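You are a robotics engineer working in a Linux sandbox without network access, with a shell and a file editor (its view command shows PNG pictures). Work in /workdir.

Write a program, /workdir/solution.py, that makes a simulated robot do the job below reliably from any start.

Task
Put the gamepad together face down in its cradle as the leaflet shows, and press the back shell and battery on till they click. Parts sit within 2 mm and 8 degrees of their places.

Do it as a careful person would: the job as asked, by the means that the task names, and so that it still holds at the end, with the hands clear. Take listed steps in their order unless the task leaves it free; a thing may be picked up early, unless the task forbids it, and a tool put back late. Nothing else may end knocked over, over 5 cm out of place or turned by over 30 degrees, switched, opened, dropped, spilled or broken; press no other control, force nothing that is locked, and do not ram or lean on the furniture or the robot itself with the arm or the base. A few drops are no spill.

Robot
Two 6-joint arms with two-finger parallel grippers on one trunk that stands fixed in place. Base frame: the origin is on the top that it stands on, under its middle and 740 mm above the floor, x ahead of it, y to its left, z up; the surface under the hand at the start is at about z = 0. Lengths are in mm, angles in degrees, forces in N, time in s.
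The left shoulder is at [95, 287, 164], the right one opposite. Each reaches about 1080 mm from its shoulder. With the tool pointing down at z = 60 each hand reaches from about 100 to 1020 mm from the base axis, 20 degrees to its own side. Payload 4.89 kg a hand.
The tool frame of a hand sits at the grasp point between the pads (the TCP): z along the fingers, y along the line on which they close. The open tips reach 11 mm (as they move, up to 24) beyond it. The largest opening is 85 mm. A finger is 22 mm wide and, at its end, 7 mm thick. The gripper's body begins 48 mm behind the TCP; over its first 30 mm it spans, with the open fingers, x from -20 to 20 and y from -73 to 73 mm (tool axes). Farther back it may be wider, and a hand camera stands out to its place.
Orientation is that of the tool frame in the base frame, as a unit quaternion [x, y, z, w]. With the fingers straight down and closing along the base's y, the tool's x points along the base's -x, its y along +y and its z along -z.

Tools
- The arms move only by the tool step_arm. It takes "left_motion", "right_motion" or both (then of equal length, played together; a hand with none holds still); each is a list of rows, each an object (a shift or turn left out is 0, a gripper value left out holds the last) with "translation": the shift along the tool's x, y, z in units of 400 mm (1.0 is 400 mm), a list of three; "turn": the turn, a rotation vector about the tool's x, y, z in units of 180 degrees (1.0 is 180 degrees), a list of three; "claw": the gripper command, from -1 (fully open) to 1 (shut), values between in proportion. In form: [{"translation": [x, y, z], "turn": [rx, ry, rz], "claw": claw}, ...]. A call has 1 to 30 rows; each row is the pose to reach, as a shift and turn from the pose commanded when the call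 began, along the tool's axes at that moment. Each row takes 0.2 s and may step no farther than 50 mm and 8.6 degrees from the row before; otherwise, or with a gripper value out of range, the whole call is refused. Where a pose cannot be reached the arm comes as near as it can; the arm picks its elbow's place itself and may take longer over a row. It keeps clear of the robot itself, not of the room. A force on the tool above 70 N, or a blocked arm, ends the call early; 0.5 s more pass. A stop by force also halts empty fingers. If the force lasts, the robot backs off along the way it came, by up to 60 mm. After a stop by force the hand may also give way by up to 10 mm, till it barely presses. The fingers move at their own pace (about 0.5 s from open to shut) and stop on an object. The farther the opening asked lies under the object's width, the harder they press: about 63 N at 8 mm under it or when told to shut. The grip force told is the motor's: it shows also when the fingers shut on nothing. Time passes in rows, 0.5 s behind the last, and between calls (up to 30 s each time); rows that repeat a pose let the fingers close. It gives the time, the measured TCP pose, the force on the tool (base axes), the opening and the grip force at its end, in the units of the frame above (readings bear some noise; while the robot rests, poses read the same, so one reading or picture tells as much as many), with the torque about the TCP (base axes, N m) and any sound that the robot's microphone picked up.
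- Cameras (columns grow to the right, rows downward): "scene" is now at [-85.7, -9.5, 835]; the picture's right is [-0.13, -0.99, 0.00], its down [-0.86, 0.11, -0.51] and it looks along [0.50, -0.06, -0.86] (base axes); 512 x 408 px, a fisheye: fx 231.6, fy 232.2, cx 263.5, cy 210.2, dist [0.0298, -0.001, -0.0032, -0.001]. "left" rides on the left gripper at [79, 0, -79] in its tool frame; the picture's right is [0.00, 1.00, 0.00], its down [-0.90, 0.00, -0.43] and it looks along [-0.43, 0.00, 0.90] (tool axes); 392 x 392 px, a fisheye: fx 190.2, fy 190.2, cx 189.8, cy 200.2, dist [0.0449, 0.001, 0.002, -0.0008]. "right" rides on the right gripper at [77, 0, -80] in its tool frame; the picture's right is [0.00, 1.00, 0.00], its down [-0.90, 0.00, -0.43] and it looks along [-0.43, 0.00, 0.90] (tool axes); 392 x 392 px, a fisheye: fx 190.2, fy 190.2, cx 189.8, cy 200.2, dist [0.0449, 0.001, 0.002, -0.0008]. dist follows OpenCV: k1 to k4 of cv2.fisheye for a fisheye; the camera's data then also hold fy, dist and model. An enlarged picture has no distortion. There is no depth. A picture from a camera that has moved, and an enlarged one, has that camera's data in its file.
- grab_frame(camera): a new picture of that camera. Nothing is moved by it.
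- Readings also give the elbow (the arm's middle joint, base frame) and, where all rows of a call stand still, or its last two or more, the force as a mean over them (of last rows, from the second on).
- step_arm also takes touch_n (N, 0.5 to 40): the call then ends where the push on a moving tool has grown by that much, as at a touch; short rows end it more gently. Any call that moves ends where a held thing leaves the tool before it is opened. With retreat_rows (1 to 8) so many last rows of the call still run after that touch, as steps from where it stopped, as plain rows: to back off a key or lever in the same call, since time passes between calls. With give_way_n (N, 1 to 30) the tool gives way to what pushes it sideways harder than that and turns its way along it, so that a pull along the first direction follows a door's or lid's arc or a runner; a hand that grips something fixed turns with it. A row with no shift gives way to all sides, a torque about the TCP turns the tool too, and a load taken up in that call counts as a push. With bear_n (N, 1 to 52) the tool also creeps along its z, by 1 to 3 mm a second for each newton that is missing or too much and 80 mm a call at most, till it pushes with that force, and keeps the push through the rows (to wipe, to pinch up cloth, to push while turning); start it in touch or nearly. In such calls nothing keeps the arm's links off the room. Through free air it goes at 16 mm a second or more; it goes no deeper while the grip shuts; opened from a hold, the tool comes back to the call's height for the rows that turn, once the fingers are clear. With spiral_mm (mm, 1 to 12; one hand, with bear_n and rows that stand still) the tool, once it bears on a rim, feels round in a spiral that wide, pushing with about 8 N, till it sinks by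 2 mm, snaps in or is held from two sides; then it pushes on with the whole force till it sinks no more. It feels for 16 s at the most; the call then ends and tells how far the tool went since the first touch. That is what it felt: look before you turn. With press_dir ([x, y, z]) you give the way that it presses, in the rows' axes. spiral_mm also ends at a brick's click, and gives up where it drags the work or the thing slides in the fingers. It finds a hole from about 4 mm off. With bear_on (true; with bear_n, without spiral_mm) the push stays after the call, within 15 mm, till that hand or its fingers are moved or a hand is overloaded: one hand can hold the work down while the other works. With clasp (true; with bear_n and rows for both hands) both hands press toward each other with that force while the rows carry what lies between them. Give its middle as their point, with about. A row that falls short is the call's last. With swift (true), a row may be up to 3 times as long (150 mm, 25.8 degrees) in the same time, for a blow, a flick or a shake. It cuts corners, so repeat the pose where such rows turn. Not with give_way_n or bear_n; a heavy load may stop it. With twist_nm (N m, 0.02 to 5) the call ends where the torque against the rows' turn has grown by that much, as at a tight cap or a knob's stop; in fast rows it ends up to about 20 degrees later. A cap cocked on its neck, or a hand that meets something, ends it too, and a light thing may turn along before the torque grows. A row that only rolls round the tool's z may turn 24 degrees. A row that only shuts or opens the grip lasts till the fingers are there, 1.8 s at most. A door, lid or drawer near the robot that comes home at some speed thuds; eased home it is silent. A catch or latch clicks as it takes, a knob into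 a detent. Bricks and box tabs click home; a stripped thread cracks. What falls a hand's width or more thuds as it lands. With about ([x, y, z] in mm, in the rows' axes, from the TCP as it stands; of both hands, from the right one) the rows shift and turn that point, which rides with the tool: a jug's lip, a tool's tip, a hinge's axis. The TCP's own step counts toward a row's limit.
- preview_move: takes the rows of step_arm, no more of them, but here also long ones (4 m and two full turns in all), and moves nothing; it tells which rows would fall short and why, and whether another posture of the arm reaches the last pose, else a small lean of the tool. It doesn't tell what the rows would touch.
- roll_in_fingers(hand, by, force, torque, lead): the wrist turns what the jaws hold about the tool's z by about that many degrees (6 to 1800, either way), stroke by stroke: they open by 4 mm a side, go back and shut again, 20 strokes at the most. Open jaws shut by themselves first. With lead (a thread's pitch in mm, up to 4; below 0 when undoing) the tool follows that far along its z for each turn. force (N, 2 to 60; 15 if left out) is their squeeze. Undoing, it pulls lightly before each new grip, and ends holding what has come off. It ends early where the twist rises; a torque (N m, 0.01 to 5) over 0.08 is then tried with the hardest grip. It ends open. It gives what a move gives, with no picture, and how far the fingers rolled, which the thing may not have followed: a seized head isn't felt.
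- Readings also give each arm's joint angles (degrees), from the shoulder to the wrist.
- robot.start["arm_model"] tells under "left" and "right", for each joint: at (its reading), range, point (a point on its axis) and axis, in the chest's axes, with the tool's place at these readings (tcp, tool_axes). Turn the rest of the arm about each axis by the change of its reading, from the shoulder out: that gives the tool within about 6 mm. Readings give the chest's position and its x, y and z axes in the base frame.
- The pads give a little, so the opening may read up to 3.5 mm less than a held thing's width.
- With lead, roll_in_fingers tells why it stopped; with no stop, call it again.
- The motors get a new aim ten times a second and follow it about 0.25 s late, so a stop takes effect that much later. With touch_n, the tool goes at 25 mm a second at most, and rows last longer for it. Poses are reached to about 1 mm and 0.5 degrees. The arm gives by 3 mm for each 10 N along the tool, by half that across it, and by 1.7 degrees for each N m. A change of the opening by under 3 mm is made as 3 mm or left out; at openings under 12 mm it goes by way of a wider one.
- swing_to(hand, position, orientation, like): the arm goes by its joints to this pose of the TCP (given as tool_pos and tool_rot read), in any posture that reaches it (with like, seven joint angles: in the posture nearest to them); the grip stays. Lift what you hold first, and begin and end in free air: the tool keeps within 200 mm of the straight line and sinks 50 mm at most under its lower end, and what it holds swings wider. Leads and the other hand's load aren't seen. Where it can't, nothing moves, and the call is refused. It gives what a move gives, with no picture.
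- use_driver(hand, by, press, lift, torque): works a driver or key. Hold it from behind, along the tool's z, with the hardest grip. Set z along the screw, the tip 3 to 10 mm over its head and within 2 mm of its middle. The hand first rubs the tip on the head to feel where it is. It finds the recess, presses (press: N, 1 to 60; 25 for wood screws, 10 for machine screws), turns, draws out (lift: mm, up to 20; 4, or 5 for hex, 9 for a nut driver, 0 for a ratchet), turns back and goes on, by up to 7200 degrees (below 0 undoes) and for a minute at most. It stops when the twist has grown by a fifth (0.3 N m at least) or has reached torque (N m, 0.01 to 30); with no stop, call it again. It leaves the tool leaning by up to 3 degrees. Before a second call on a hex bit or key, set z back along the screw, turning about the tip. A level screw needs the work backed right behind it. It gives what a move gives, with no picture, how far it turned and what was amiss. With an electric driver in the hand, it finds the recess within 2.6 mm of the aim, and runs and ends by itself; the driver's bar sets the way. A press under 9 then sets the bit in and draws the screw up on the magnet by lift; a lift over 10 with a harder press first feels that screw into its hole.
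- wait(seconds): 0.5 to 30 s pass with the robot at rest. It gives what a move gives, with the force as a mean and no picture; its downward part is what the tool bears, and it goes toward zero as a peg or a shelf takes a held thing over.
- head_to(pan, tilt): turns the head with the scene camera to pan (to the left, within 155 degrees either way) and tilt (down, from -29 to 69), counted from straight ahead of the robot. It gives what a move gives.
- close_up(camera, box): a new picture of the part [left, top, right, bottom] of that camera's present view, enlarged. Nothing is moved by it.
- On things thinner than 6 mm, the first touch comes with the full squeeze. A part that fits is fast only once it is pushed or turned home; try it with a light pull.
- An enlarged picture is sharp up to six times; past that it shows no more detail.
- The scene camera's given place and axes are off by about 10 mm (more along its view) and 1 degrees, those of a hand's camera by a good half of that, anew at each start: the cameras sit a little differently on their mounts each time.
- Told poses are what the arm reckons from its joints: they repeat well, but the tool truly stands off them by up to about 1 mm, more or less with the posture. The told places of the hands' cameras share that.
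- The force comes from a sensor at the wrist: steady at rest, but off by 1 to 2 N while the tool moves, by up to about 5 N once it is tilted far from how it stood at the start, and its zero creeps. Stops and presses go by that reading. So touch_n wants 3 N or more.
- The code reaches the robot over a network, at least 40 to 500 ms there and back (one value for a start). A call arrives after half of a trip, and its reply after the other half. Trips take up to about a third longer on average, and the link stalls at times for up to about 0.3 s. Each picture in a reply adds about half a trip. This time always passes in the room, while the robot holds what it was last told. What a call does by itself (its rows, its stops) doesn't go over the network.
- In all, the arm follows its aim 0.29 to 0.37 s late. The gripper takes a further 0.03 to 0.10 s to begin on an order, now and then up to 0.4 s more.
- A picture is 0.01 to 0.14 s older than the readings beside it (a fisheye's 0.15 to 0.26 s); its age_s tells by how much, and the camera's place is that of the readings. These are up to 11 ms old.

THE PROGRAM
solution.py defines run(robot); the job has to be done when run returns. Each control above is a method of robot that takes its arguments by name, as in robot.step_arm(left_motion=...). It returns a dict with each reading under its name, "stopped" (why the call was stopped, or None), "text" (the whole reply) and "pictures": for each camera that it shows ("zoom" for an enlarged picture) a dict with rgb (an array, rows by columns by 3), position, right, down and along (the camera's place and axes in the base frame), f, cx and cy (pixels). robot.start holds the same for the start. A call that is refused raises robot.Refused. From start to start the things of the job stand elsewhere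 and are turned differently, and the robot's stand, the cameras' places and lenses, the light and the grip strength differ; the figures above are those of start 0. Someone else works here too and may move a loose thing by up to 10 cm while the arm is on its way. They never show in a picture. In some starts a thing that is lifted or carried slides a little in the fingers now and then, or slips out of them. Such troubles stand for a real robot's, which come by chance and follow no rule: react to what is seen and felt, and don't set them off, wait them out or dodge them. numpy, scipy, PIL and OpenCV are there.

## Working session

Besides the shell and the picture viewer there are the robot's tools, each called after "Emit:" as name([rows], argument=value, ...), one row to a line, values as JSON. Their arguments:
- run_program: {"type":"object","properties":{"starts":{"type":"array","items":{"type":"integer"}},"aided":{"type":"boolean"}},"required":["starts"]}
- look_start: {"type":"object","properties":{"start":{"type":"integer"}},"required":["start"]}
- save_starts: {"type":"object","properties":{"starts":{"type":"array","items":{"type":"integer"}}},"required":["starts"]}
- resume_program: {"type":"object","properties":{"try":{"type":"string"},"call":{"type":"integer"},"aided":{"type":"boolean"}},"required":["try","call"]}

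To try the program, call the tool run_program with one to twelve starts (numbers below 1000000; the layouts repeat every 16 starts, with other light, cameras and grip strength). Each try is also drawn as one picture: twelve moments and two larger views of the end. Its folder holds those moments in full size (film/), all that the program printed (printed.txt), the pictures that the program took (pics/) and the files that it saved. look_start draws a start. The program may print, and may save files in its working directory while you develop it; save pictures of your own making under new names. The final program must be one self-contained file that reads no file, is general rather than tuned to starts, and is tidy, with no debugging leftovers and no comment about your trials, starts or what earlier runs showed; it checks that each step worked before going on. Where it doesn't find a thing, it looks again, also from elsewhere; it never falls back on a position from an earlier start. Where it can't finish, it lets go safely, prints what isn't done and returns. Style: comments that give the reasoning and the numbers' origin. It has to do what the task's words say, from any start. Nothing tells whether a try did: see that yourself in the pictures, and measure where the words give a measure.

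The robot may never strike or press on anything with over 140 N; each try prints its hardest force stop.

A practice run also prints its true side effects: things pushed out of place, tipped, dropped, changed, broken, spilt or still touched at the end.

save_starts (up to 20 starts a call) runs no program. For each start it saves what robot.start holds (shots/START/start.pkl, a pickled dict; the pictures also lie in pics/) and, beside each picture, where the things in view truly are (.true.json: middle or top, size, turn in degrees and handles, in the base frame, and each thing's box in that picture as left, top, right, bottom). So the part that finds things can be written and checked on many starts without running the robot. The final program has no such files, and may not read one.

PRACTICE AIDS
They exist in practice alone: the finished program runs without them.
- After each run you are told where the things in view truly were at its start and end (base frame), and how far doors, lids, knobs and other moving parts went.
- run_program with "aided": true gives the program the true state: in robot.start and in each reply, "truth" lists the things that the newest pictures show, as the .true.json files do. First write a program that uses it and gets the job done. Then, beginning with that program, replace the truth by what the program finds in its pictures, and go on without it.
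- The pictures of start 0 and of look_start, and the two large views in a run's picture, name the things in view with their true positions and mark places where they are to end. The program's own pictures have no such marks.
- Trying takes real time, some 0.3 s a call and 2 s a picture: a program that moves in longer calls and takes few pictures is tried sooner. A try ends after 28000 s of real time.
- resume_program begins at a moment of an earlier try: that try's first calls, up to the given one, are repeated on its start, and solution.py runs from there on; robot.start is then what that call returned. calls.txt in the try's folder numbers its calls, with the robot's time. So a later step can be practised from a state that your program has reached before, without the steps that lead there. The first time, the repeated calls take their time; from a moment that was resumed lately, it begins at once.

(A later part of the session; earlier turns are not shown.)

```bash
cd /workdir; cat src/e_bench.py
```

```text
# ---------------------------------------------------------------------------
# The bench: the cradle, the cameras' true places, and where the parts lie
# ---------------------------------------------------------------------------

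def spot_cradle(picture):
    """A rough pose of the cradle: the blue frame of its size that the picture shows in front of the leaflet."""
    low, cell = np.array([100.0, -450.0]), 2.0
    image, shown = from_above(picture, low, (480, 450), BOARD_TOP + 15, cell)
    r, g, b = np.moveaxis(image.astype(float) + 10, -1, 0)
    blue = cv2.morphologyEx((shown & (b > 1.3 * r) & (b > 1.1 * g)).astype(np.uint8), cv2.MORPH_CLOSE, np.ones((3, 3)))
    for contour in cv2.findContours(blue, cv2.RETR_EXTERNAL, cv2.CHAIN_APPROX_NONE)[0]:
        corners = cv2.boxPoints(cv2.minAreaRect(contour))[:, ::-1] * cell + low
        short, long = sorted([corners[1] - corners[0], corners[2] - corners[1]], key=np.linalg.norm)
        # The frame is 96 by 172 mm; the camera, not yet calibrated, may be a sixth off.
        if 80 < np.linalg.norm(short) < 125 and 150 < np.linalg.norm(long) < 205:
            return flat(*corners.mean(0), BOARD_TOP, wrap(heading(long) + 90, 180))
    return None


def find_cradle(rig):
    """Looks down on the bench from one place after another, till the cradle shows."""
    arm = rig.right
    for x, y in ((380, 0), (380, -130), (380, 130), (300, 0)):
        route = arm.plan(pose((x, y, 260), tool_rotation(0, 10)), opening=85, height=OVER_ALL_Z)
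        if not route:
            continue
        arm.go(route, 85)
        T = spot_cradle(arm.grab())
        if T is not None:
            picture = arm.zoom(apply(T, CRADLE.corners), 30)
            guesses = [T @ flat(0, 0, 0, turn + side) for turn in (-6, -3, 0, 3, 6) for side in (0, 180)]
            return search_pose([picture], CRADLE, guesses, grid_of(20, 2, (-16, -8, 0, 8, 16)), 3.0)[0].T
    raise Failed('the cradle is not to be seen')


def calibrate(arm, T):
    """Learns the hand camera's true place from views of the cradle, whose pose it gives."""
    middle = apply(T, CRADLE.middle)
    pictures, correction = [], np.eye(4)
    # Only views with the hand turned all round tell the camera's place apart from the cradle's.
    for yaw, azimuth, tilt in ((0, 180, 25), (0, 0, 15), (-60, 60, 25), (60, 270, 30), (120, 250, 20), (180, 0, 30),
                               (180, 120, 15)):
        if not arm.look_from(middle, middle + 215 * bearing(azimuth, tilt), [yaw]):
            continue
        picture = arm.zoom(apply(T, CRADLE.corners), 10)
        # Seen from each place by itself, the cradle gives the camera's place there.
        picture.camera = picture.told @ correction
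        seen = search_pose([picture], CRADLE, [T], grid_of(14, 1.5, (-12, -6, 0, 6, 12)), 2.0)[0]
        seen = fit_pose([picture], CRADLE, seen.T)
        if seen.support > 0.22:
            pictures.append((picture, inv(seen.T) @ picture.camera))
            correction, T = reconcile(pictures, T)
    if len(pictures) < 4:
        raise Failed('the %s camera could not be calibrated' % arm.side)
    # Pictures hardly tell how far the camera sits behind the finger tips; a touch on the cradle's floor does.
    floor = apply(T, [10, 0, CRADLE_FLOOR])
    felt = arm.feel_height(floor, yaw_of(arm.pose) + np.array([0, -40, 40, -80, 80]), 7)
    correction, T = reconcile(pictures, T, felt - CRADLE_FLOOR)
    arm.correction, T = fit_camera([picture for picture, _ in pictures], CRADLE, T, correction)
    return T


def reconcile(pictures, T, felt=None):
    """The camera's correction and the cradle's pose that best agree with each view, and with the height felt."""
    def misses(x):
        correction, place = pose(x[:3], rot(x[3:6])), flat(*x[6:])
        offs = [apply(picture.told @ correction @ inv(seen), CRADLE.corners[:8]) - apply(place, CRADLE.corners[:8])
                for picture, seen in pictures]
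        # The mounts are told to be some 6 mm and 0.6 degrees off.
        height = (x[8] - BOARD_TOP) / 3 if felt is None else (x[8] - felt) / 0.01
        return np.r_[np.ravel(offs), x[:3] / 6, x[3:6] / 0.6, height]

    x = least_squares(misses, np.r_[np.zeros(6), T[:3, 3], heading(T[:3, 0])]).x
    return pose(x[:3], rot(x[3:6])), flat(*x[6:])


def table_white(pictures):
    """The colour that the camera gives to the pale table and shells: the brighter of the greyish pixels."""
    pixels = np.vstack([picture.rgb.reshape(-1, 3) for picture in pictures]).astype(float)
    pixels = pixels[(pixels.max(1) < 250) & (pixels.min(1) > 0.6 * pixels.max(1))]
    return np.median(pixels[pixels.sum(1) >= np.percentile(pixels.sum(1), 60)], 0)


class Terrain:
    """The heights of the things round a place."""

    CELL, HALF = 0.5, 180.0    # as fine as the least gap that is asked for, and as wide as the leaning hand

    def __init__(self, centre, things):
        self.low = np.asarray(centre[:2]) - self.HALF
        self.height = np.zeros((int(2 * self.HALF / self.CELL),) * 2, np.float32)
        slices = []
        for solid, T in things:
            # What overhangs, like the pole's plate, is no ground.
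            for outline, z0, z1, holes in (prism for prism in solid.prisms if prism[1] < 80):
                for z in [z1] if tilt_of(T) < 3 else np.linspace(z0, z1, int(z1 - z0) + 2):
                    slices.append([apply(T, np.c_[contour, np.full(len(contour), z)]) for contour in [outline, *holes]])
        for contours in sorted(slices, key=lambda contours: contours[0][:, 2].max()):
            cells = [np.round((c[:, 1::-1] - self.low[::-1]) / self.CELL * 8).astype(np.int32) for c in contours]
            cv2.fillPoly(self.height, cells, float(contours[0][:, 2].max()), shift=3)

    def cells(self, points):
        cells = np.clip((points[..., :2] - self.low) / self.CELL + 0.5, 0, len(self.height) - 1).astype(np.int32)
        return cells[..., 0], cells[..., 1]

    def at(self, points):
        return self.height[self.cells(points)]

    def raised(self, points):
        """A copy in which the ground reaches up to these points."""
        other = copy.copy(self)
        other.height = self.height.copy()
        np.maximum.at(other.height, self.cells(points), points[:, 2])
        return other

    def widened(self, margin, higher=0.0):
        """A copy in which all things are wider by the margin, and so much higher."""
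        other = copy.copy(self)
        size = 2 * int(round(margin / self.CELL)) + 1
        other.height = cv2.dilate(self.height, cv2.getStructuringElement(cv2.MORPH_ELLIPSE, (size, size))) + higher
        return other

    def gaps(self, poses, points):
        """For each pose, how far these points of the posed thing stay over the ground."""
        world = points @ np.swapaxes(poses[:, :3, :3], 1, 2) + poses[:, None, :3, 3]
        return (world[..., 2] - self.at(world)).min(1)


class Sighting:
    """A part's pose, and points in the things that stand round it."""

    def __init__(self, T, clutter):
        self.T, self.clutter = T, clutter


class Bench:
    """What stands where, and the search for the parts."""

    # The middles of the survey's views from the kit board's middle, and the sides from which they
    # are first taken: the board's edges then hide nothing that lies against them.
    SURVEY = ((25, -220, 90), (25, 10, 180), (25, 240, 90), (-225, 240, 270), (-225, 10, 90), (-225, -220, 90))
    # Rough shapes of what hides parts and is in the hand's way: the robot's pole, an arm's foot, and the rag tub.
    POLE = Solid([(circle(0, 0, 49), 0, 50), (circle(0, 0, 34), 50, 500), (rectangle(-40, 78, -36, 36), 85, 110)],
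                 20.0, 5.0)
    FOOT = Solid([(circle(0, 0, 90), 0, 25), (circle(0, 0, 68), 25, 240)], 20.0, 5.0)
    TUB = Solid([(rectangle(-122, 62, 351, 540), 0, 50)], 20.0, 5.0)    # in the kit board's frame

    def __init__(self, rig):
        self.arm = rig.right
        rough = find_cradle(rig)
        # The side wall is 330 mm from the kit board's end, and the leaflet stands 50 mm behind its far edge.
        rig.wall_y, rig.leaflet_x = rough[1, 3] - 630, rough[0, 3] + 245
        self.cradle = calibrate(self.arm, rough)
        self.board = self.cradle @ flat(65, 0, -BOARD_TOP)    # the cradle is fixed 65 mm before the board's middle
        self.posts = [(self.POLE, np.eye(4)), (self.TUB, self.board)]
        self.posts += [(self.FOOT, pose(arm.chain.base)) for arm in (rig.left, rig.right)]
        self.nest = flat(0, 0, CRADLE_LEDGE)         # the face shell's pose on the cradle's ledge,
        self.shell = self.cradle @ self.nest         # and in the base frame as the arm last saw it
        self.fitted = []                             # solids in the gamepad so far, in the face shell's frame
        self.surveys, self.views = 0, []
        self.vacated = []                            # parts that have been found since the last survey
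        self.leads, self.passed_over = {}, {}        # by kind: spots still to be looked at, and those that were not it

    def gamepad(self):
        return [(solid, self.shell @ T) for solid, T in self.fitted]

    def kit(self):
        return [(BOARD, self.board), (STANDS, self.board), (CRADLE, self.cradle)] + self.gamepad()

    def things(self):
        return self.kit() + self.posts

    def near(self, point, reach=60.0):
        """The known things that may hide something at this point."""
        return [(solid, T) for solid, T in self.things()
                if np.linalg.norm(apply(T, solid.middle) - point) < solid.radius + reach]

    def level_at(self, point):
        """The ground's height under this point: the kit board's top, or the table."""
        return BOARD_TOP * (np.abs(apply(inv(self.board), [*point[:2], 0])[:2]) < BOARD.high[:2]).all()

    def outward(self, point):
        """The level direction from the kit board to a point beside it; zero for a point over it."""
        local = apply(inv(self.board), point)
        return self.board[:3, :3] @ unit((local - np.clip(local, BOARD.low, BOARD.high)) * [1, 1, 0])

    def in_sight(self, eye, target):
        ring = target + np.c_[circle(0, 0, 10)[::6], np.zeros(6)]
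        return not any(solid.hides(apply(inv(T), ring), apply(inv(T), eye)).any() for solid, T in self.posts)

    def survey(self):
        """Looks over the whole work place, each time from other sides. From 340 mm, a button is 14 pixels wide."""
        shots = []
        for x, y, side in self.SURVEY:
            centre = apply(self.board, [x, y, 5])
            sides = [side + 120 * self.surveys + turn for turn in (0, 180, 90, 270)]
            if any(self.arm.look_from(centre, centre + 340 * bearing(side, 22)) for side in sides):
                shots.append((self.arm.zoom(centre + np.c_[rectangle(-130, 130, -130, 130), np.zeros(4)]), centre))
        if not self.surveys:
            self.arm.white[:] = table_white([picture for picture, _ in shots[:3]])
        self.views = [Overhead(picture, centre, 150, self.board) for picture, centre in shots]
        self.surveys += 1
        self.vacated, self.leads = [], {}
        keep('survey', self)

    def likely_spots(self, kind):
        """Where the survey shows something like this part, the most like it first."""
        # At first the cradle is passed over; later a part may have fallen into it.
        fixed = self.kit()[1:] if self.surveys < 2 else [(STANDS, self.board)] + self.gamepad()[1:]
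        blur, leads = (2.0 if kind.small else 3.5), []
        attitudes = [R for roll in kind.rolls for R in kind.attitudes(roll)]
        for view in self.views:
            for spot in view.spots(kind, self.posts + self.vacated + fixed):
                x, y, _ = apply(inv(self.board), [*spot, 0])
                # Farther out stand the leaflet, the tub and the wall.
                if x < 170 and abs(y) < 365:
                    level = self.level_at(spot) + 0.7 * kind.stand
                    guesses = [lying_at(kind.solid, R, spot, level) for R in attitudes]
                    shifts = grid_of(14 if kind.small else 35, blur)
                    rough = search_pose([view.source], kind.solid, guesses, shifts, blur, colours=kind.colours)[0]
                    fit = fit_pose([view.source], kind.solid, rough.T, LYING, (3.0, 2.0, 1.0, 0.6))
                    middle = apply(fit.T, kind.solid.middle)
                    merit = judged([view.source], kind, fit).score + view.stands_alone(kind, fit.T)
                    passed = any(level_distance(middle, other) < 12 for other in self.passed_over.get(kind, ()))
                    # What shows beyond the board's far edge is mostly the leaflet's print.
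                    leads.append((merit - 0.3 * (passed or x > 145), middle))
        return spread([middle for _, middle in sorted(leads, key=lambda lead: -lead[0])], 14)

    def find(self, kind, last_seen=None):
        """Finds a loose part of this kind: where it was last seen, else by the survey, else by new ones."""
        sighting = self.examine(kind, last_seen) if last_seen is not None else None
        for search, tries in enumerate((5, 6, 8, 8, 8)):
            if sighting:
                break
            if search or not self.views or last_seen is not None:
                self.survey()
            # In the end, the spots that were passed over get a second look, from other sides.
            if search == 3:
                self.passed_over[kind] = []
            if kind not in self.leads:
                self.leads[kind] = self.likely_spots(kind)
            leads = self.leads[kind]
            while leads and tries and not sighting:
                spot = leads.pop(0)
                if all(level_distance(apply(T, solid.middle), spot) > 10 for solid, T in self.vacated):
                    sighting, tries = self.examine(kind, spot), tries - 1
                    self.passed_over.setdefault(kind, []).extend([] if sighting else [spot])
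        if not sighting:
            raise Lost('the %s is not to be found' % kind.name)
        self.vacated.append((kind.solid, sighting.T))
        return sighting

    def look_round(self, spot, distance, margin):
        """Pictures of the spot from three sides."""
        inward = heading(apply(self.board, [-20, -50, 0]) - spot) + 25 * (self.surveys % 3 - 1)
        pictures = []
        for side in (-80, 0, 80, 180, 130, -130, 40, -40):
            eyes = [spot + distance * bearing(inward + side, tilt) for tilt in (32, 15)]
            if any(self.in_sight(eye, spot) and self.arm.look_from(spot, eye) for eye in eyes):
                pictures.append(self.arm.zoom(spot, margin))
                if len(pictures) == 3:
                    break
        return pictures

    def examine(self, kind, spot):
        """Looks closely whether a loose part of this kind lies at the spot."""
        radius = kind.solid.radius
        pictures = self.look_round(spot, 195 if kind.small else 260, radius + 28)
        if len(pictures) < 2:
            return None
        # The part may lie on any level that there is round the spot, up to the open gamepad's top.
        heights = Terrain(spot, self.things()).at(spot + grid_of(radius + 12, 2)).round()
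        levels, counts = np.unique(heights[heights < 48], return_counts=True)
        levels = list(levels[counts > 0.04 * len(heights)][:4]) or [0.0]
        uneven = len(levels) > 1
        levels += [BOARD_TOP + kind.stand] * (kind.stand > 0)
        others = self.near(spot)
        fit = recognise(pictures, kind, spot, 14, levels, others)
        if level_distance(apply(fit.T, kind.solid.middle), spot) > 12:
            # From the search's rim a fit may slide onto the part's outline without finding its turn.
            spot = apply(fit.T, kind.solid.middle)
            fit = max(fit, recognise(pictures, kind, spot, 8, levels, others), key=lambda fit: fit.score)
        if fit.share < GOOD_SHARE and (uneven or fit.inside > 0.4):
            fit = max(fit, recognise(pictures, kind, spot, 14, levels, others, leaning=True), key=lambda fit: fit.score)
        note('examine', kind.name, spot.round(), '->', shown(fit.T), 'support %.2f inside %.2f score %.2f' % (fit.support, fit.inside, fit.score))
        keep('examine', self, pictures, kind, spot, fit.T)
        fit.T = kind.plain(fit.T)
        if kind is PAD and not shows_pills(pictures, fit.T):
            fit.T = overturned(fit.T, PAD_THICKNESS)
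        if not self.convincing(pictures, kind, fit, others):
            return None
        return Sighting(shifted(fit.T, -Z * (self.hovering(kind, fit.T) or 0)), self.clutter(pictures, kind, fit.T))

    def hovering(self, kind, T):
        """How far a part that rests on the table or the kit board seems to be over it; None if it rests elsewhere."""
        gaps = apply(T, kind.solid.corners)[:, 2].min() - self.board[2, 3] - np.array([0, BOARD_TOP])
        return next((gap for gap in gaps if abs(gap) < 2.5), None)

    def convincing(self, pictures, kind, fit, others):
        """Whether the fit shows a loose part of this kind, and not one that is much like it."""
        middle = apply(fit.T, kind.solid.middle)
        # The arm's error differs from view to view, so each picture may shift the part a little.
        # Something unknown may stand before the part in one of them, so the best two count.
        shares = sorted(refit([picture], kind.solid, fit.T, doubt(0.3, 0.3), others).share for picture in pictures)
        core = apply(fit.T, (kind.solid.middle + kind.solid.points) / 2)
        sunk = np.any([solid.contains(apply(inv(T), core)) for solid, T in self.things()], 0).mean()
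        note('  share %.2f sunk %.2f' % (np.mean(shares[-2:]), sunk))
        # Heights are seen to about a millimetre: a fit that dips twice that into the ground is of something flatter.
        points = apply(inv(self.board) @ fit.T, kind.solid.points)
        dip = (BOARD_TOP * (np.abs(points[:, :2]) < BOARD.high[:2] - 2).all(1) - points[:, 2]).max()
        if np.mean(shares[-2:]) < 0.46 or fit.inside < 0.4 or sunk > 0.5 or dip > 2.2:
            return False
        twins = [apply(T, solid.middle) for solid, T in self.gamepad() if solid is kind.solid]
        if any(np.linalg.norm(twin - middle) < 5 for twin in twins):
            return False
        if kind.solid is BUTTON:
            if max(BUTTONS.values(), key=lambda other: colour_match(pictures, other, fit.T)[0]) is not kind:
                return False
        rivals = {MOTOR: [BUTTONS['white']], BUTTONS['white']: [MOTOR], STRIP: [MOTOR]}.get(kind, [])
        level = apply(fit.T, kind.solid.corners)[:, 2].min()
        return all(recognise(pictures, rival, middle, 8, [level], others).support < fit.support for rival in rivals)

    def clutter(self, pictures, kind, T):
        """Points round a part at which every picture shows something other than the ground or the part."""
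        middle = apply(T, kind.solid.middle)
        reach = int(kind.solid.radius + 35)    # as far as the open fingers and their links stand out
        points = middle * [1, 1, 0] + grid_of(reach, 1, self.level_at(middle) + np.array([4, 9, 14, 19]))
        filled, empty = np.zeros(len(points), int), np.zeros(len(points), bool)
        for picture in pictures:
            view = Overhead(picture, middle, reach + 15, self.board)
            cells = view.cells(points)
            telling, foreign = view.without(view.shown, [(kind.solid, T)])[cells], view.foreign[cells]
            filled += telling & foreign
            empty |= telling & ~foreign
        return points[(filled >= 2) & ~empty] + 2 * Z

    def cleared(self):
        """The parts that have been taken since the survey and have left no bars or post behind."""
        return [(solid, T) for solid, T in self.vacated if solid not in (FACE.solid, PAD.solid, CIRCUIT.solid)]

    def loose_things(self):
        """Points over what the survey shows to lie about, as high as the tallest part."""
        known = self.cleared() + self.kit()[1:]
        cells = np.vstack([view.low + np.argwhere(view.without(view.foreign, known)) for view in self.views])
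        return np.c_[cells, np.full(len(cells), self.cradle[2, 3] + MOTOR.solid.high[2])]

    def free_spots(self, kind):
        """Places on the kit board with room to set the part down, first those that the arm reaches from all sides."""
        spots = apply(self.board, [[x, y, BOARD_TOP] for x in range(-90, 91, 15) for y in range(-90, 256, 15)])
        room = np.full(len(spots), np.inf)
        for view in self.views:
            taken = view.without(view.odd, self.cleared())
            away = cv2.distanceTransform((~taken).astype(np.uint8), cv2.DIST_L2, 3)[view.cells(spots)]
            room = np.where(view.inside(view.project(spots)), np.minimum(room, away), room)
        # With 50 mm round it, a part can be taken from any side; more is of no use.
        room = np.minimum(np.nan_to_num(room, posinf=0), max(50, kind.solid.radius))
        merit = room - 0.03 * np.linalg.norm((spots - OPEN_PLACE)[:, :2], axis=1)
        return spread(spots[np.argsort(-merit)], 35)[:4]
```

```bash
cd /workdir; cat src/d_arm.py
```

```text
# ---------------------------------------------------------------------------
# The arms
# ---------------------------------------------------------------------------

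DOWN = np.diag([-1.0, 1.0, -1.0])    # fingers down, closing along y, camera on the robot's side
ROW_MM, ROW_DEG = 40.0, 7.5          # under step_arm's limits of 50 mm and 8.6 degrees a row
CREEP_MM = 0.8                       # a row that feels its way: the arm stops 0.35 s late, and so adds only 5 N
HOVER_Z = 85.0                       # TCP height that keeps the finger tips over all that lies on the table
TRAVEL_Z = 110.0                     # TCP height that clears everything on the table but the leaflet
OVER_ALL_Z = 350.0                   # and one that clears the leaflet too, beside which the hand may start
POLE_ROOM = 230.0                    # from this x on, the hand can turn without meeting the robot's pole
FOOT_ROOM = 250.0                    # nearer to the arm's foot, the raised hand gets caught beside its shoulder
OPEN_PLACE = np.array([340.0, 0.0, 250.0])    # ahead of the pole and clear of both arms' feet
TOUCH_N = 3.0                        # the least touch that the wrist's sensor tells from its own wander
AIMED_POINT = 11 * Z                 # the arm is steered by the open finger tips: turning about them is exact
CAMERA_AT = np.array([77.0, 0.0, -80.0])     # a hand camera's nominal place in tool axes,
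CAMERA_LEAN = 25.5                           # and its lean toward the fingers


class Failed(Exception):
    """A step that could not be done."""


class Lost(Failed):
    """A part that no search has found, so that trying again is of no use."""


# A picture or a pose that fits nothing may also leave a computation without an answer.
MISHAPS = (Failed, ArithmeticError, LookupError, TypeError, ValueError, cv2.error)


def tool_rotation(yaw, pitch=0.0):
    """Fingers down, turned by yaw; with pitch > 0 the camera's side is raised."""
    return rot(Z, yaw) @ rot(Y, pitch) @ DOWN


def yaw_of(T):
    """The tool's turn about the vertical, once its lean is taken out."""
    return heading((turn_onto(T[:3, 2], -Z) @ T[:3, :3] @ DOWN)[:, 0])


def lean_of(T):
    """The rotation vector that remains of the tool's rotation beside its yaw."""
    return rotvec(rot(Z, -yaw_of(T)) @ T[:3, :3] @ DOWN)


def lifted(T, height):
    """The pose at that height, unless it is higher."""
    return shifted(T, Z * max(0, height - T[2, 3]))


def straight(start, end, step=ROW_MM):
    """Poses on the straight way to end, at most one row apart."""
    turn = rotvec(end[:3, :3] @ start[:3, :3].T)
    shift = end[:3, 3] - start[:3, 3]
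    count = int(np.ceil(max(np.linalg.norm(shift) / step, np.linalg.norm(turn) / ROW_DEG, 1)))
    return [pose(start[:3, 3] + shift * k / count, rot(turn * k / count) @ start[:3, :3])
            for k in range(1, count + 1)]


def through(*poses):
    """The rows from the first pose through the others."""
    return [T for a, b in zip(poses, poses[1:]) if not np.allclose(a, b, atol=1e-3) for T in straight(a, b)]


def clear_of_pole(T):
    """Whether the hand's corners keep 15 mm off the robot's pole, which is 30 mm in radius over its foot."""
    corners = apply(T, [[0, 0, 0], [0, 60, -60], [0, -60, -60], [100, 0, -95], [-60, 0, -100], [0, 0, -160]])
    return np.linalg.norm(corners[:, :2], axis=1).min() > 45


class Chain:
    """An arm's kinematics, from the joint axes that the robot tells."""

    def __init__(self, model, chest):
        turning = [k for k, axis in enumerate(model['axis']) if np.any(axis)]
        self.turning = turning
        self.zero = np.array(model['at'], float)[turning]
        self.limits = np.array(model['range'], float)[turning]
        self.points = apply(chest, model['point'])[turning]
        self.axes = unit(np.array(model['axis'])[turning] @ chest[:3, :3].T)
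        axes = Rotation.from_matrix(np.array(model['tool_axes']).T).as_matrix()
        self.tool = chest @ pose(model['tcp'], axes)
        self.base = self.points[0] * [1, 1, 0]

    def forward(self, joints):
        """The tool's pose, and each joint's point and axis."""
        T, points, axes = np.eye(4), np.empty((6, 3)), np.empty((6, 3))
        for k in range(6):
            points[k], axes[k] = apply(T, self.points[k]), T[:3, :3] @ self.axes[k]
            R = cv2.Rodrigues(self.axes[k] * np.radians(joints[k] - self.zero[k]))[0]
            T = T @ pose(self.points[k] - R @ self.points[k], R)
        return T @ self.tool, points, axes

    def solve(self, target, joints):
        """The joints, near the given ones, that reach the target, with their points; else None.

        Turns are weighed as the shift that they give 200 mm away, which is the hand's length.
        """
        for _ in range(12):
            T, points, axes = self.forward(joints)
            turn = cv2.Rodrigues(target[:3, :3] @ T[:3, :3].T)[0].ravel()
            error = np.r_[target[:3, 3] - T[:3, 3], 200 * turn]
            if np.abs(error).max() < 1.0:
                inside = (joints > self.limits[:, 0] + 2) & (joints < self.limits[:, 1] - 2)
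                return (joints, points) if inside.all() else None
            jacobian = np.vstack([np.cross(axes, T[:3, 3] - points).T, 200 * axes.T])
            step = np.degrees(np.linalg.solve(jacobian.T @ jacobian + np.eye(6), jacobian.T @ error))
            joints = joints + step * min(1.0, 25 / np.abs(step).max())
        return None


class Rig:
    """The robot with its latest readings, and what is known of the room."""

    def __init__(self, robot):
        self.robot = robot
        self.reading = robot.start
        self.snaps = 0            # how often a catch has been heard to take
        # Till the cradle tells where the bench is, the side wall and the leaflet are taken to stand this near.
        self.wall_y, self.leaflet_x = -540.0, 500.0
        self.left, self.right = Arm(self, 'left'), Arm(self, 'right')

    def call(self, tool, **arguments):
        """Calls one of the robot's tools, keeps its readings and listens for catches."""
        try:
            reply = getattr(self.robot, tool)(**arguments)
        except self.robot.Refused as refusal:
            raise Failed('%s was refused: %s' % (tool, refusal)) from refusal
        if 'left_tool_pos' in reply:
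            self.reading = reply
        heard = reply['text'].partition('heard:')[2]
        if heard: note('HEARD', heard)  #D
        self.snaps += 'snap' in heard or 'click' in heard
        return reply


class Arm:
    """An arm with its hand and camera: plans and plays moves, and takes pictures."""

    def __init__(self, rig, side):
        self.rig, self.side = rig, side
        start = rig.robot.start
        chest = pose(start['chest position'], np.array(start['chest axes'], float).T)
        self.chain = Chain(start['arm_model'][side], chest)
        self.lens = start['pictures'][side]
        self.mount = pose(CAMERA_AT, rot(Y, -CAMERA_LEAN) @ rot(Z, 90))
        self.told_offsets = []
        self.correction = np.eye(4)       # from the camera's told pose to its true one
        self.white = np.full(3, 200.0)    # the table's colour in this camera, once it has been seen
        self.aim = self.pose              # the commanded pose, from which a call's rows are counted
        self.came_by = []

    @property  #D
    def force(self): return np.array(self.read('force'), float)  #D
    def read(self, name):
        return self.rig.reading[self.side + '_' + name]

    @property
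    def pose(self):
        return pose(self.read('tool_pos'), Rotation.from_quat(self.read('tool_rot')).as_matrix())

    @property
    def joints(self):
        return np.array(self.read('joint angles'), float)[self.chain.turning]

    @property
    def opening(self):
        return float(self.read('grip_width'))

    # Planning

    def trace(self, poses, joints=None):
        """The joints at the end of these poses; None if one is out of reach or too near the room."""
        least = 0.0
        if joints is None:
            # An arm that already stands nearer than it should may move, as long as it comes no nearer.
            joints = self.joints
            least = np.minimum(self.margins(self.pose, self.chain.forward(joints)[1]) - 5, 0)
        for T in poses:
            solved = self.chain.solve(T, joints)
            if solved is None:
                return None
            joints, margins = solved[0], self.margins(T, solved[1])
            if (margins < least).any():
                return None
            least = np.clip(margins - 5, least, 0)
        return joints

    def can_stand(self, T):
        """Whether some posture like the present one reaches T, clear of the room."""
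        here = self.pose
        swing = wrap(heading(T[:3, 3] - self.chain.base) - heading(here[:3, 3] - self.chain.base))
        guess = self.joints + np.r_[swing, 0, 0, 0, 0, swing - yaw_of(T) + yaw_of(here)]
        guess[5] = wrap(guess[5])
        return self.trace([T], guess) is not None

    def margins(self, T, points):
        """The room that the hand at T and the joints at these points have to spare from table, wall and leaflet."""
        # The joints' housings are 60 mm in radius; 25 mm more are kept free.
        links = np.vstack([points[2:], points[2] + points[1] - points[0]])
        hand = apply(T, [[0, 0, 0], [0, 60, -60], [0, -60, -60], CAMERA_AT, [0, 0, -160]])
        wall = self.rig.wall_y
        margins = [points[2:, 2].min() - 100, links[:, 1].min() - wall - 85, hand[:, 1].min() - wall - 50]
        # The leaflet is 265 mm high and leans back by 145 mm. At its top a light knock
        # would topple it, so there 45 mm more are kept free.
        for spots, radius in ((hand, np.array([15, 12, 12, 30, 50])), (points[3:], 70)):
            before = self.rig.leaflet_x + (145 - 45) / 265 * spots[:, 2] - spots[:, 0]
            margins.append((np.maximum(spots[:, 2] - 290, before) - radius).min())
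        return np.array(margins)

    def sweep(self, start, end, whole_turns):
        """Poses on an arc round the arm's foot, so that the hand never cuts close to it."""
        a, b = start[:3, 3] - self.chain.base, end[:3, 3] - self.chain.base
        first = np.r_[np.hypot(*a[:2]), heading(a), a[2], yaw_of(start), lean_of(start)]
        change = np.r_[np.hypot(*b[:2]), heading(b), b[2], yaw_of(end), lean_of(end)] - first
        change[3] = wrap(change[3]) + 360 * whole_turns
        way = np.linalg.norm([change[0], np.radians(change[1]) * (first[0] + max(change[0], 0)), change[2]])
        count = int(np.ceil(max(way / ROW_MM, np.linalg.norm(change[3:]) / ROW_DEG, 1)))
        steps = first + np.arange(1, count + 1)[:, None] / count * change
        return [pose(self.chain.base + rot(Z, s[1]) @ [s[0], 0, s[2]], rot(Z, s[3]) @ rot(s[4:]) @ DOWN)
                for s in steps]

    def routes(self, start, end, height):
        """Ways from start to end: up, over and down, with the hand turning either way round.

        Beside the robot's pole the hand has no room to turn, so there it may first go straight out ahead.
        """
        detours = (False, True) if min(start[0, 3], end[0, 3]) < POLE_ROOM else (False,)
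        for lift in (0, 70, 160):
            over_start, over_end = (lifted(T, height + lift) for T in (start, end))
            for detour in detours:
                out, back = (shifted(T, X * detour * max(0, POLE_ROOM - T[0, 3])) for T in (over_start, over_end))
                for whole_turns in (0, 1, -1):
                    yield (through(start, over_start, out) + self.sweep(out, back, whole_turns)
                           + through(back, over_end, end))

    def plan(self, end, then=(), opening=None, height=TRAVEL_Z):
        """A way to end that the arm can go, and from which it can go on through the poses of then."""
        here, onward = self.pose, through(end, *then)
        # Where the arm would meet the robot's body, it may first step toward the open, or go back the way it came.
        aside = shifted(here, 80 * unit((OPEN_PLACE - here[:3, 3]) * [1, 1, 0]) + 15 * Z)
        back = [lifted(T, min(height, here[2, 3] + 10 * k)) for k, T in enumerate(self.came_by[::-1])]
        for lead in ([here], [here, aside], [here] + back):
            routes = (through(*lead) + route for route in self.routes(lead[-1], end, height))
            routes = (route for route in routes
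                      if all(map(clear_of_pole, route)) and self.trace(route + onward) is not None)
            for route in itertools.islice(routes, 3 if len(lead) == 1 else 1):
                # A preview takes 30 rows, but long ones.
                rows = route[::-int(np.ceil(len(route) / (30 - len(then))))][::-1] + list(then)
                blocked = self.first_blocked(rows, opening)
                if blocked is None:
                    return route
                if blocked >= len(rows) - len(then):
                    return None
        return None

    def first_blocked(self, poses, opening=None):
        """Asks the robot for the index of the first pose at which it would meet itself or its stand; else None."""
        reply = self.rig.call('preview_move', **{self.side + '_motion': self.rows(poses, opening)})
        found = re.search(r'fall short\D*(\d+)', reply['text'])
        return found and int(found.group(1)) - 1

    # Moving

    def rows(self, poses, opening=None):
        """The poses as step_arm's rows, in its units of 400 mm, 180 degrees and half the 85 mm opening."""
        back, turn, rows = inv(self.aim), np.zeros(3), []
        for T in poses:
            # Past half a turn, the rotation vector has to go on growing rather than flip.
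            short = rotvec((back @ T)[:3, :3])
            turn = min(short, short - 360 * unit(short), key=lambda v: np.linalg.norm(v - turn))
            rows.append({'translation': ((back @ T)[:3, 3] / 400).tolist(), 'turn': (turn / 180).tolist()})
        if opening is not None:
            for row in rows:
                row['claw'] = float(np.clip(1 - opening / 42.5, -1, 1))
        return rows

    def play(self, poses, opening=None, **options):
        """Goes through the poses; gives the reason if the robot stopped early."""
        while poses:
            # A call holds 30 rows, and a row's turn is counted from the call's start.
            count = 20 if len(poses) > 24 else len(poses)
            motion = {self.side + '_motion': self.rows(poses[:count], opening)}
            stopped = self.rig.call('step_arm', **motion, **options)['stopped']
            reached, aim = self.pose, poses[count - 1]
            if stopped and 'as was asked' not in stopped: note('STOP', stopped[:150], shown(reached))  #D
            if stopped and "row's line" in stopped:
                aim = min(np.linspace(self.aim, aim, 200), key=lambda T: distance(T, reached))
            # After a press, a stop by force or a row that fell short, the command is where the tool stands.
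            # Otherwise the tool is within 1 mm and 0.5 degrees of it, and a light touch may double that.
            kept = 'bear_n' not in options and distance(aim, reached) < 2.5 and turn_between(aim, reached) < 1.5
            self.aim = aim if kept else reached
            if stopped:
                return stopped
            poses = poses[count:]
        return None

    def anchor(self):
        """Makes the commanded pose the measured one, so that the next short moves end as near their aims as can be."""
        self.aim = self.pose
        self.rig.call('swing_to', hand=self.side, position=self.read('tool_pos'), orientation=self.read('tool_rot'),
                      like=self.read('joint angles'))

    def poise(self, T, point, lean):
        """Goes to T, and makes it exact for this point (in tool axes).

        Poses are reached to half a millimetre each way; a lean of up to so many degrees makes that up.
        """
        self.move(T, step=8)
        self.anchor()
        pivot = apply(self.aim, AIMED_POINT)
        lever, miss = apply(self.aim, point) - pivot, apply(T, point) - apply(self.aim, point)
        turn = np.degrees(np.cross(lever, miss - Z * (miss @ lever) / lever[2]) / (lever @ lever))
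        self.move(turned(self.aim, pivot, unit(turn) * min(np.linalg.norm(turn), lean)))

    def follow(self, poses, opening=None):
        """Goes through the poses in free air, and comes to rest so that a picture is of that place."""
        stopped = self.play(poses + poses[-1:] * 2, opening)
        if stopped:
            raise Failed(stopped)
        if np.linalg.norm(self.pose[:3, 3] - poses[-1][:3, 3]) > 8:
            raise Failed('the %s arm fell short of its aim' % self.side)

    def go(self, route, opening=None):
        self.came_by = route[-25:]
        self.follow(route, opening)

    def move(self, end, opening=None, step=ROW_MM):
        self.follow(straight(self.aim, end, step), opening)

    def travel(self, end, opening=None, height=TRAVEL_Z):
        route = self.plan(end, opening=opening, height=height)
        if route is None:
            raise Failed('no way for the %s arm' % self.side)
        self.go(route, opening)

    def touch_down(self, point, yaws, leeway):
        """Sets the shut finger tips on a top that is within leeway of the point, in the first yaw that serves."""
        for yaw in yaws:
            on = pose(point + Z * tip_depth(0), tool_rotation(yaw))
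            over, under = shifted(on, Z * (leeway + 2)), shifted(on, -Z * leeway)
            route = self.can_stand(over) and self.plan(over, [under, shifted(over, 45 * Z)], 0, HOVER_Z)
            if route:
                self.go(route, 0)
                if not self.play(straight(over, under, CREEP_MM) + [under], touch_n=TOUCH_N):
                    raise Failed('the fingers found nothing to touch')
                return
        raise Failed('no way for the %s arm' % self.side)

    def lift_off(self):
        """Rises after a press, which leaves the commanded pose as deep as the arm gave (up to 16 mm)."""
        self.play(straight(self.aim, shifted(self.aim, 45 * Z), 10) + [shifted(self.aim, 45 * Z)] * 2)
        self.anchor()
        self.move(self.aim, 45)

    def feel_height(self, point, yaws, leeway):
        self.touch_down(point, yaws, leeway)
        height = self.pose[2, 3] - tip_depth(0)
        self.move(shifted(self.aim, 40 * Z), 40)
        return height

    # The hand's camera

    def told_camera(self, data):
        axes = Rotation.from_matrix(np.stack([data['right'], data['down'], data['along']], 1)).as_matrix()
        return pose(data['position'], axes)

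    def picture(self, data):
        """The picture with its camera's true pose.

        The told camera pose is finer than the told tool pose, but stands off it by a fixed shift.
        """
        told = self.told_camera(data)
        self.told_offsets.append(told[:3, 3] - apply(self.pose, CAMERA_AT))
        told = shifted(told, -np.mean(self.told_offsets, 0))
        picture = Picture(data, told @ self.correction)
        picture.told, picture.white = told, self.white
        picture.tool, picture.opening = told @ inv(self.mount), self.opening
        return picture

    def grab(self):
        return self.picture(self.rig.call('grab_frame', camera=self.side)['pictures'][self.side])

    def zoom(self, points, margin=5.0):
        """An enlarged picture that holds these points, with a margin (mm) round them."""
        wide = Picture(self.lens, self.pose @ self.mount @ self.correction)
        points = np.atleast_2d(points)
        pixels = wide.project(points)
        size = np.array(wide.rgb.shape[1::-1])
        # Past six times an enlarged picture shows no more detail.
        half = np.ptp(pixels, axis=0).max() / 2 + margin * wide.f[0] / np.linalg.norm(points.mean(0) - wide.eye)
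        half = np.clip(half, size.min() / 12, size.min() / 2 - 1)
        centre = np.clip((pixels.min(0) + pixels.max(0)) / 2, half, size - half)
        box = [int(round(v)) for v in (*(centre - half), *(centre + half))]
        return self.picture(self.rig.call('close_up', camera=self.side, box=box)['pictures']['zoom'])

    def viewpoints(self, target, eye, yaws=None):
        """Tool poses with the camera at eye and the target well in view, those with the least turning first."""
        present = yaw_of(self.pose)
        found = []
        for yaw in (present + np.arange(-150, 181, 30) if yaws is None else yaws):
            for pitch in (0, 15, -15, 30, 45):
                R = tool_rotation(yaw, pitch)
                view = Picture(self.lens, pose(eye - R @ CAMERA_AT, R) @ self.mount)
                view.tool, view.opening = view.camera @ inv(self.mount), self.opening
                off_axis = angle_between(target - eye, view.camera[:3, 2])
                ring = target + np.c_[circle(0, 0, 22)[::4], np.zeros(9)]
                roomy = view.tool[2, 3] > HOVER_Z and level_distance(view.tool[:3, 3], self.chain.base) > FOOT_ROOM
                # The lens sees 55 degrees to each side, and an enlarged picture needs room round its middle.
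                if off_axis < 38 and roomy and not view.behind_hand(ring).any():
                    found.append((abs(wrap(yaw - present)) + abs(pitch) + off_axis ** 2 / 30, view.tool))
        return [T for _, T in sorted(found, key=lambda pair: pair[0])]

    def look_from(self, target, eye, yaws=None):
        """Takes the camera to eye, facing the target. Tells whether the arm could get there."""
        tried = 0
        for T in self.viewpoints(target, eye, yaws):
            if self.can_stand(T):
                route = self.plan(T, height=HOVER_Z)
                if route:
                    self.go(route)
                    return True
                tried += 1
                if tried == 4:
                    break
        return False

    def withdraw(self):
        """Takes the hand well clear of the work."""
        here = self.pose
        for end in (pose(OPEN_PLACE, tool_rotation(0)), pose(OPEN_PLACE, here[:3, :3]), shifted(here, 80 * Z)):
            route = self.plan(end)
            if route:
                return self.go(route)
        raise Failed('no way for the %s arm' % self.side)

    def park(self):
        """Swings the arm round its foot to behind the robot, where its elbow and shoulder are out of the way."""
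        outward = 1 if self.side == 'left' else -1
        for azimuth, height in itertools.product((140 * outward, 120 * outward, 95 * outward), (400, OVER_ALL_Z)):
            end = pose(self.chain.base + rot(Z, azimuth) @ [400, 0, height], tool_rotation(azimuth))
            route = self.plan(end, height=height)
            if route:
                return self.go(route)
        raise Failed('no way for the %s arm' % self.side)
```

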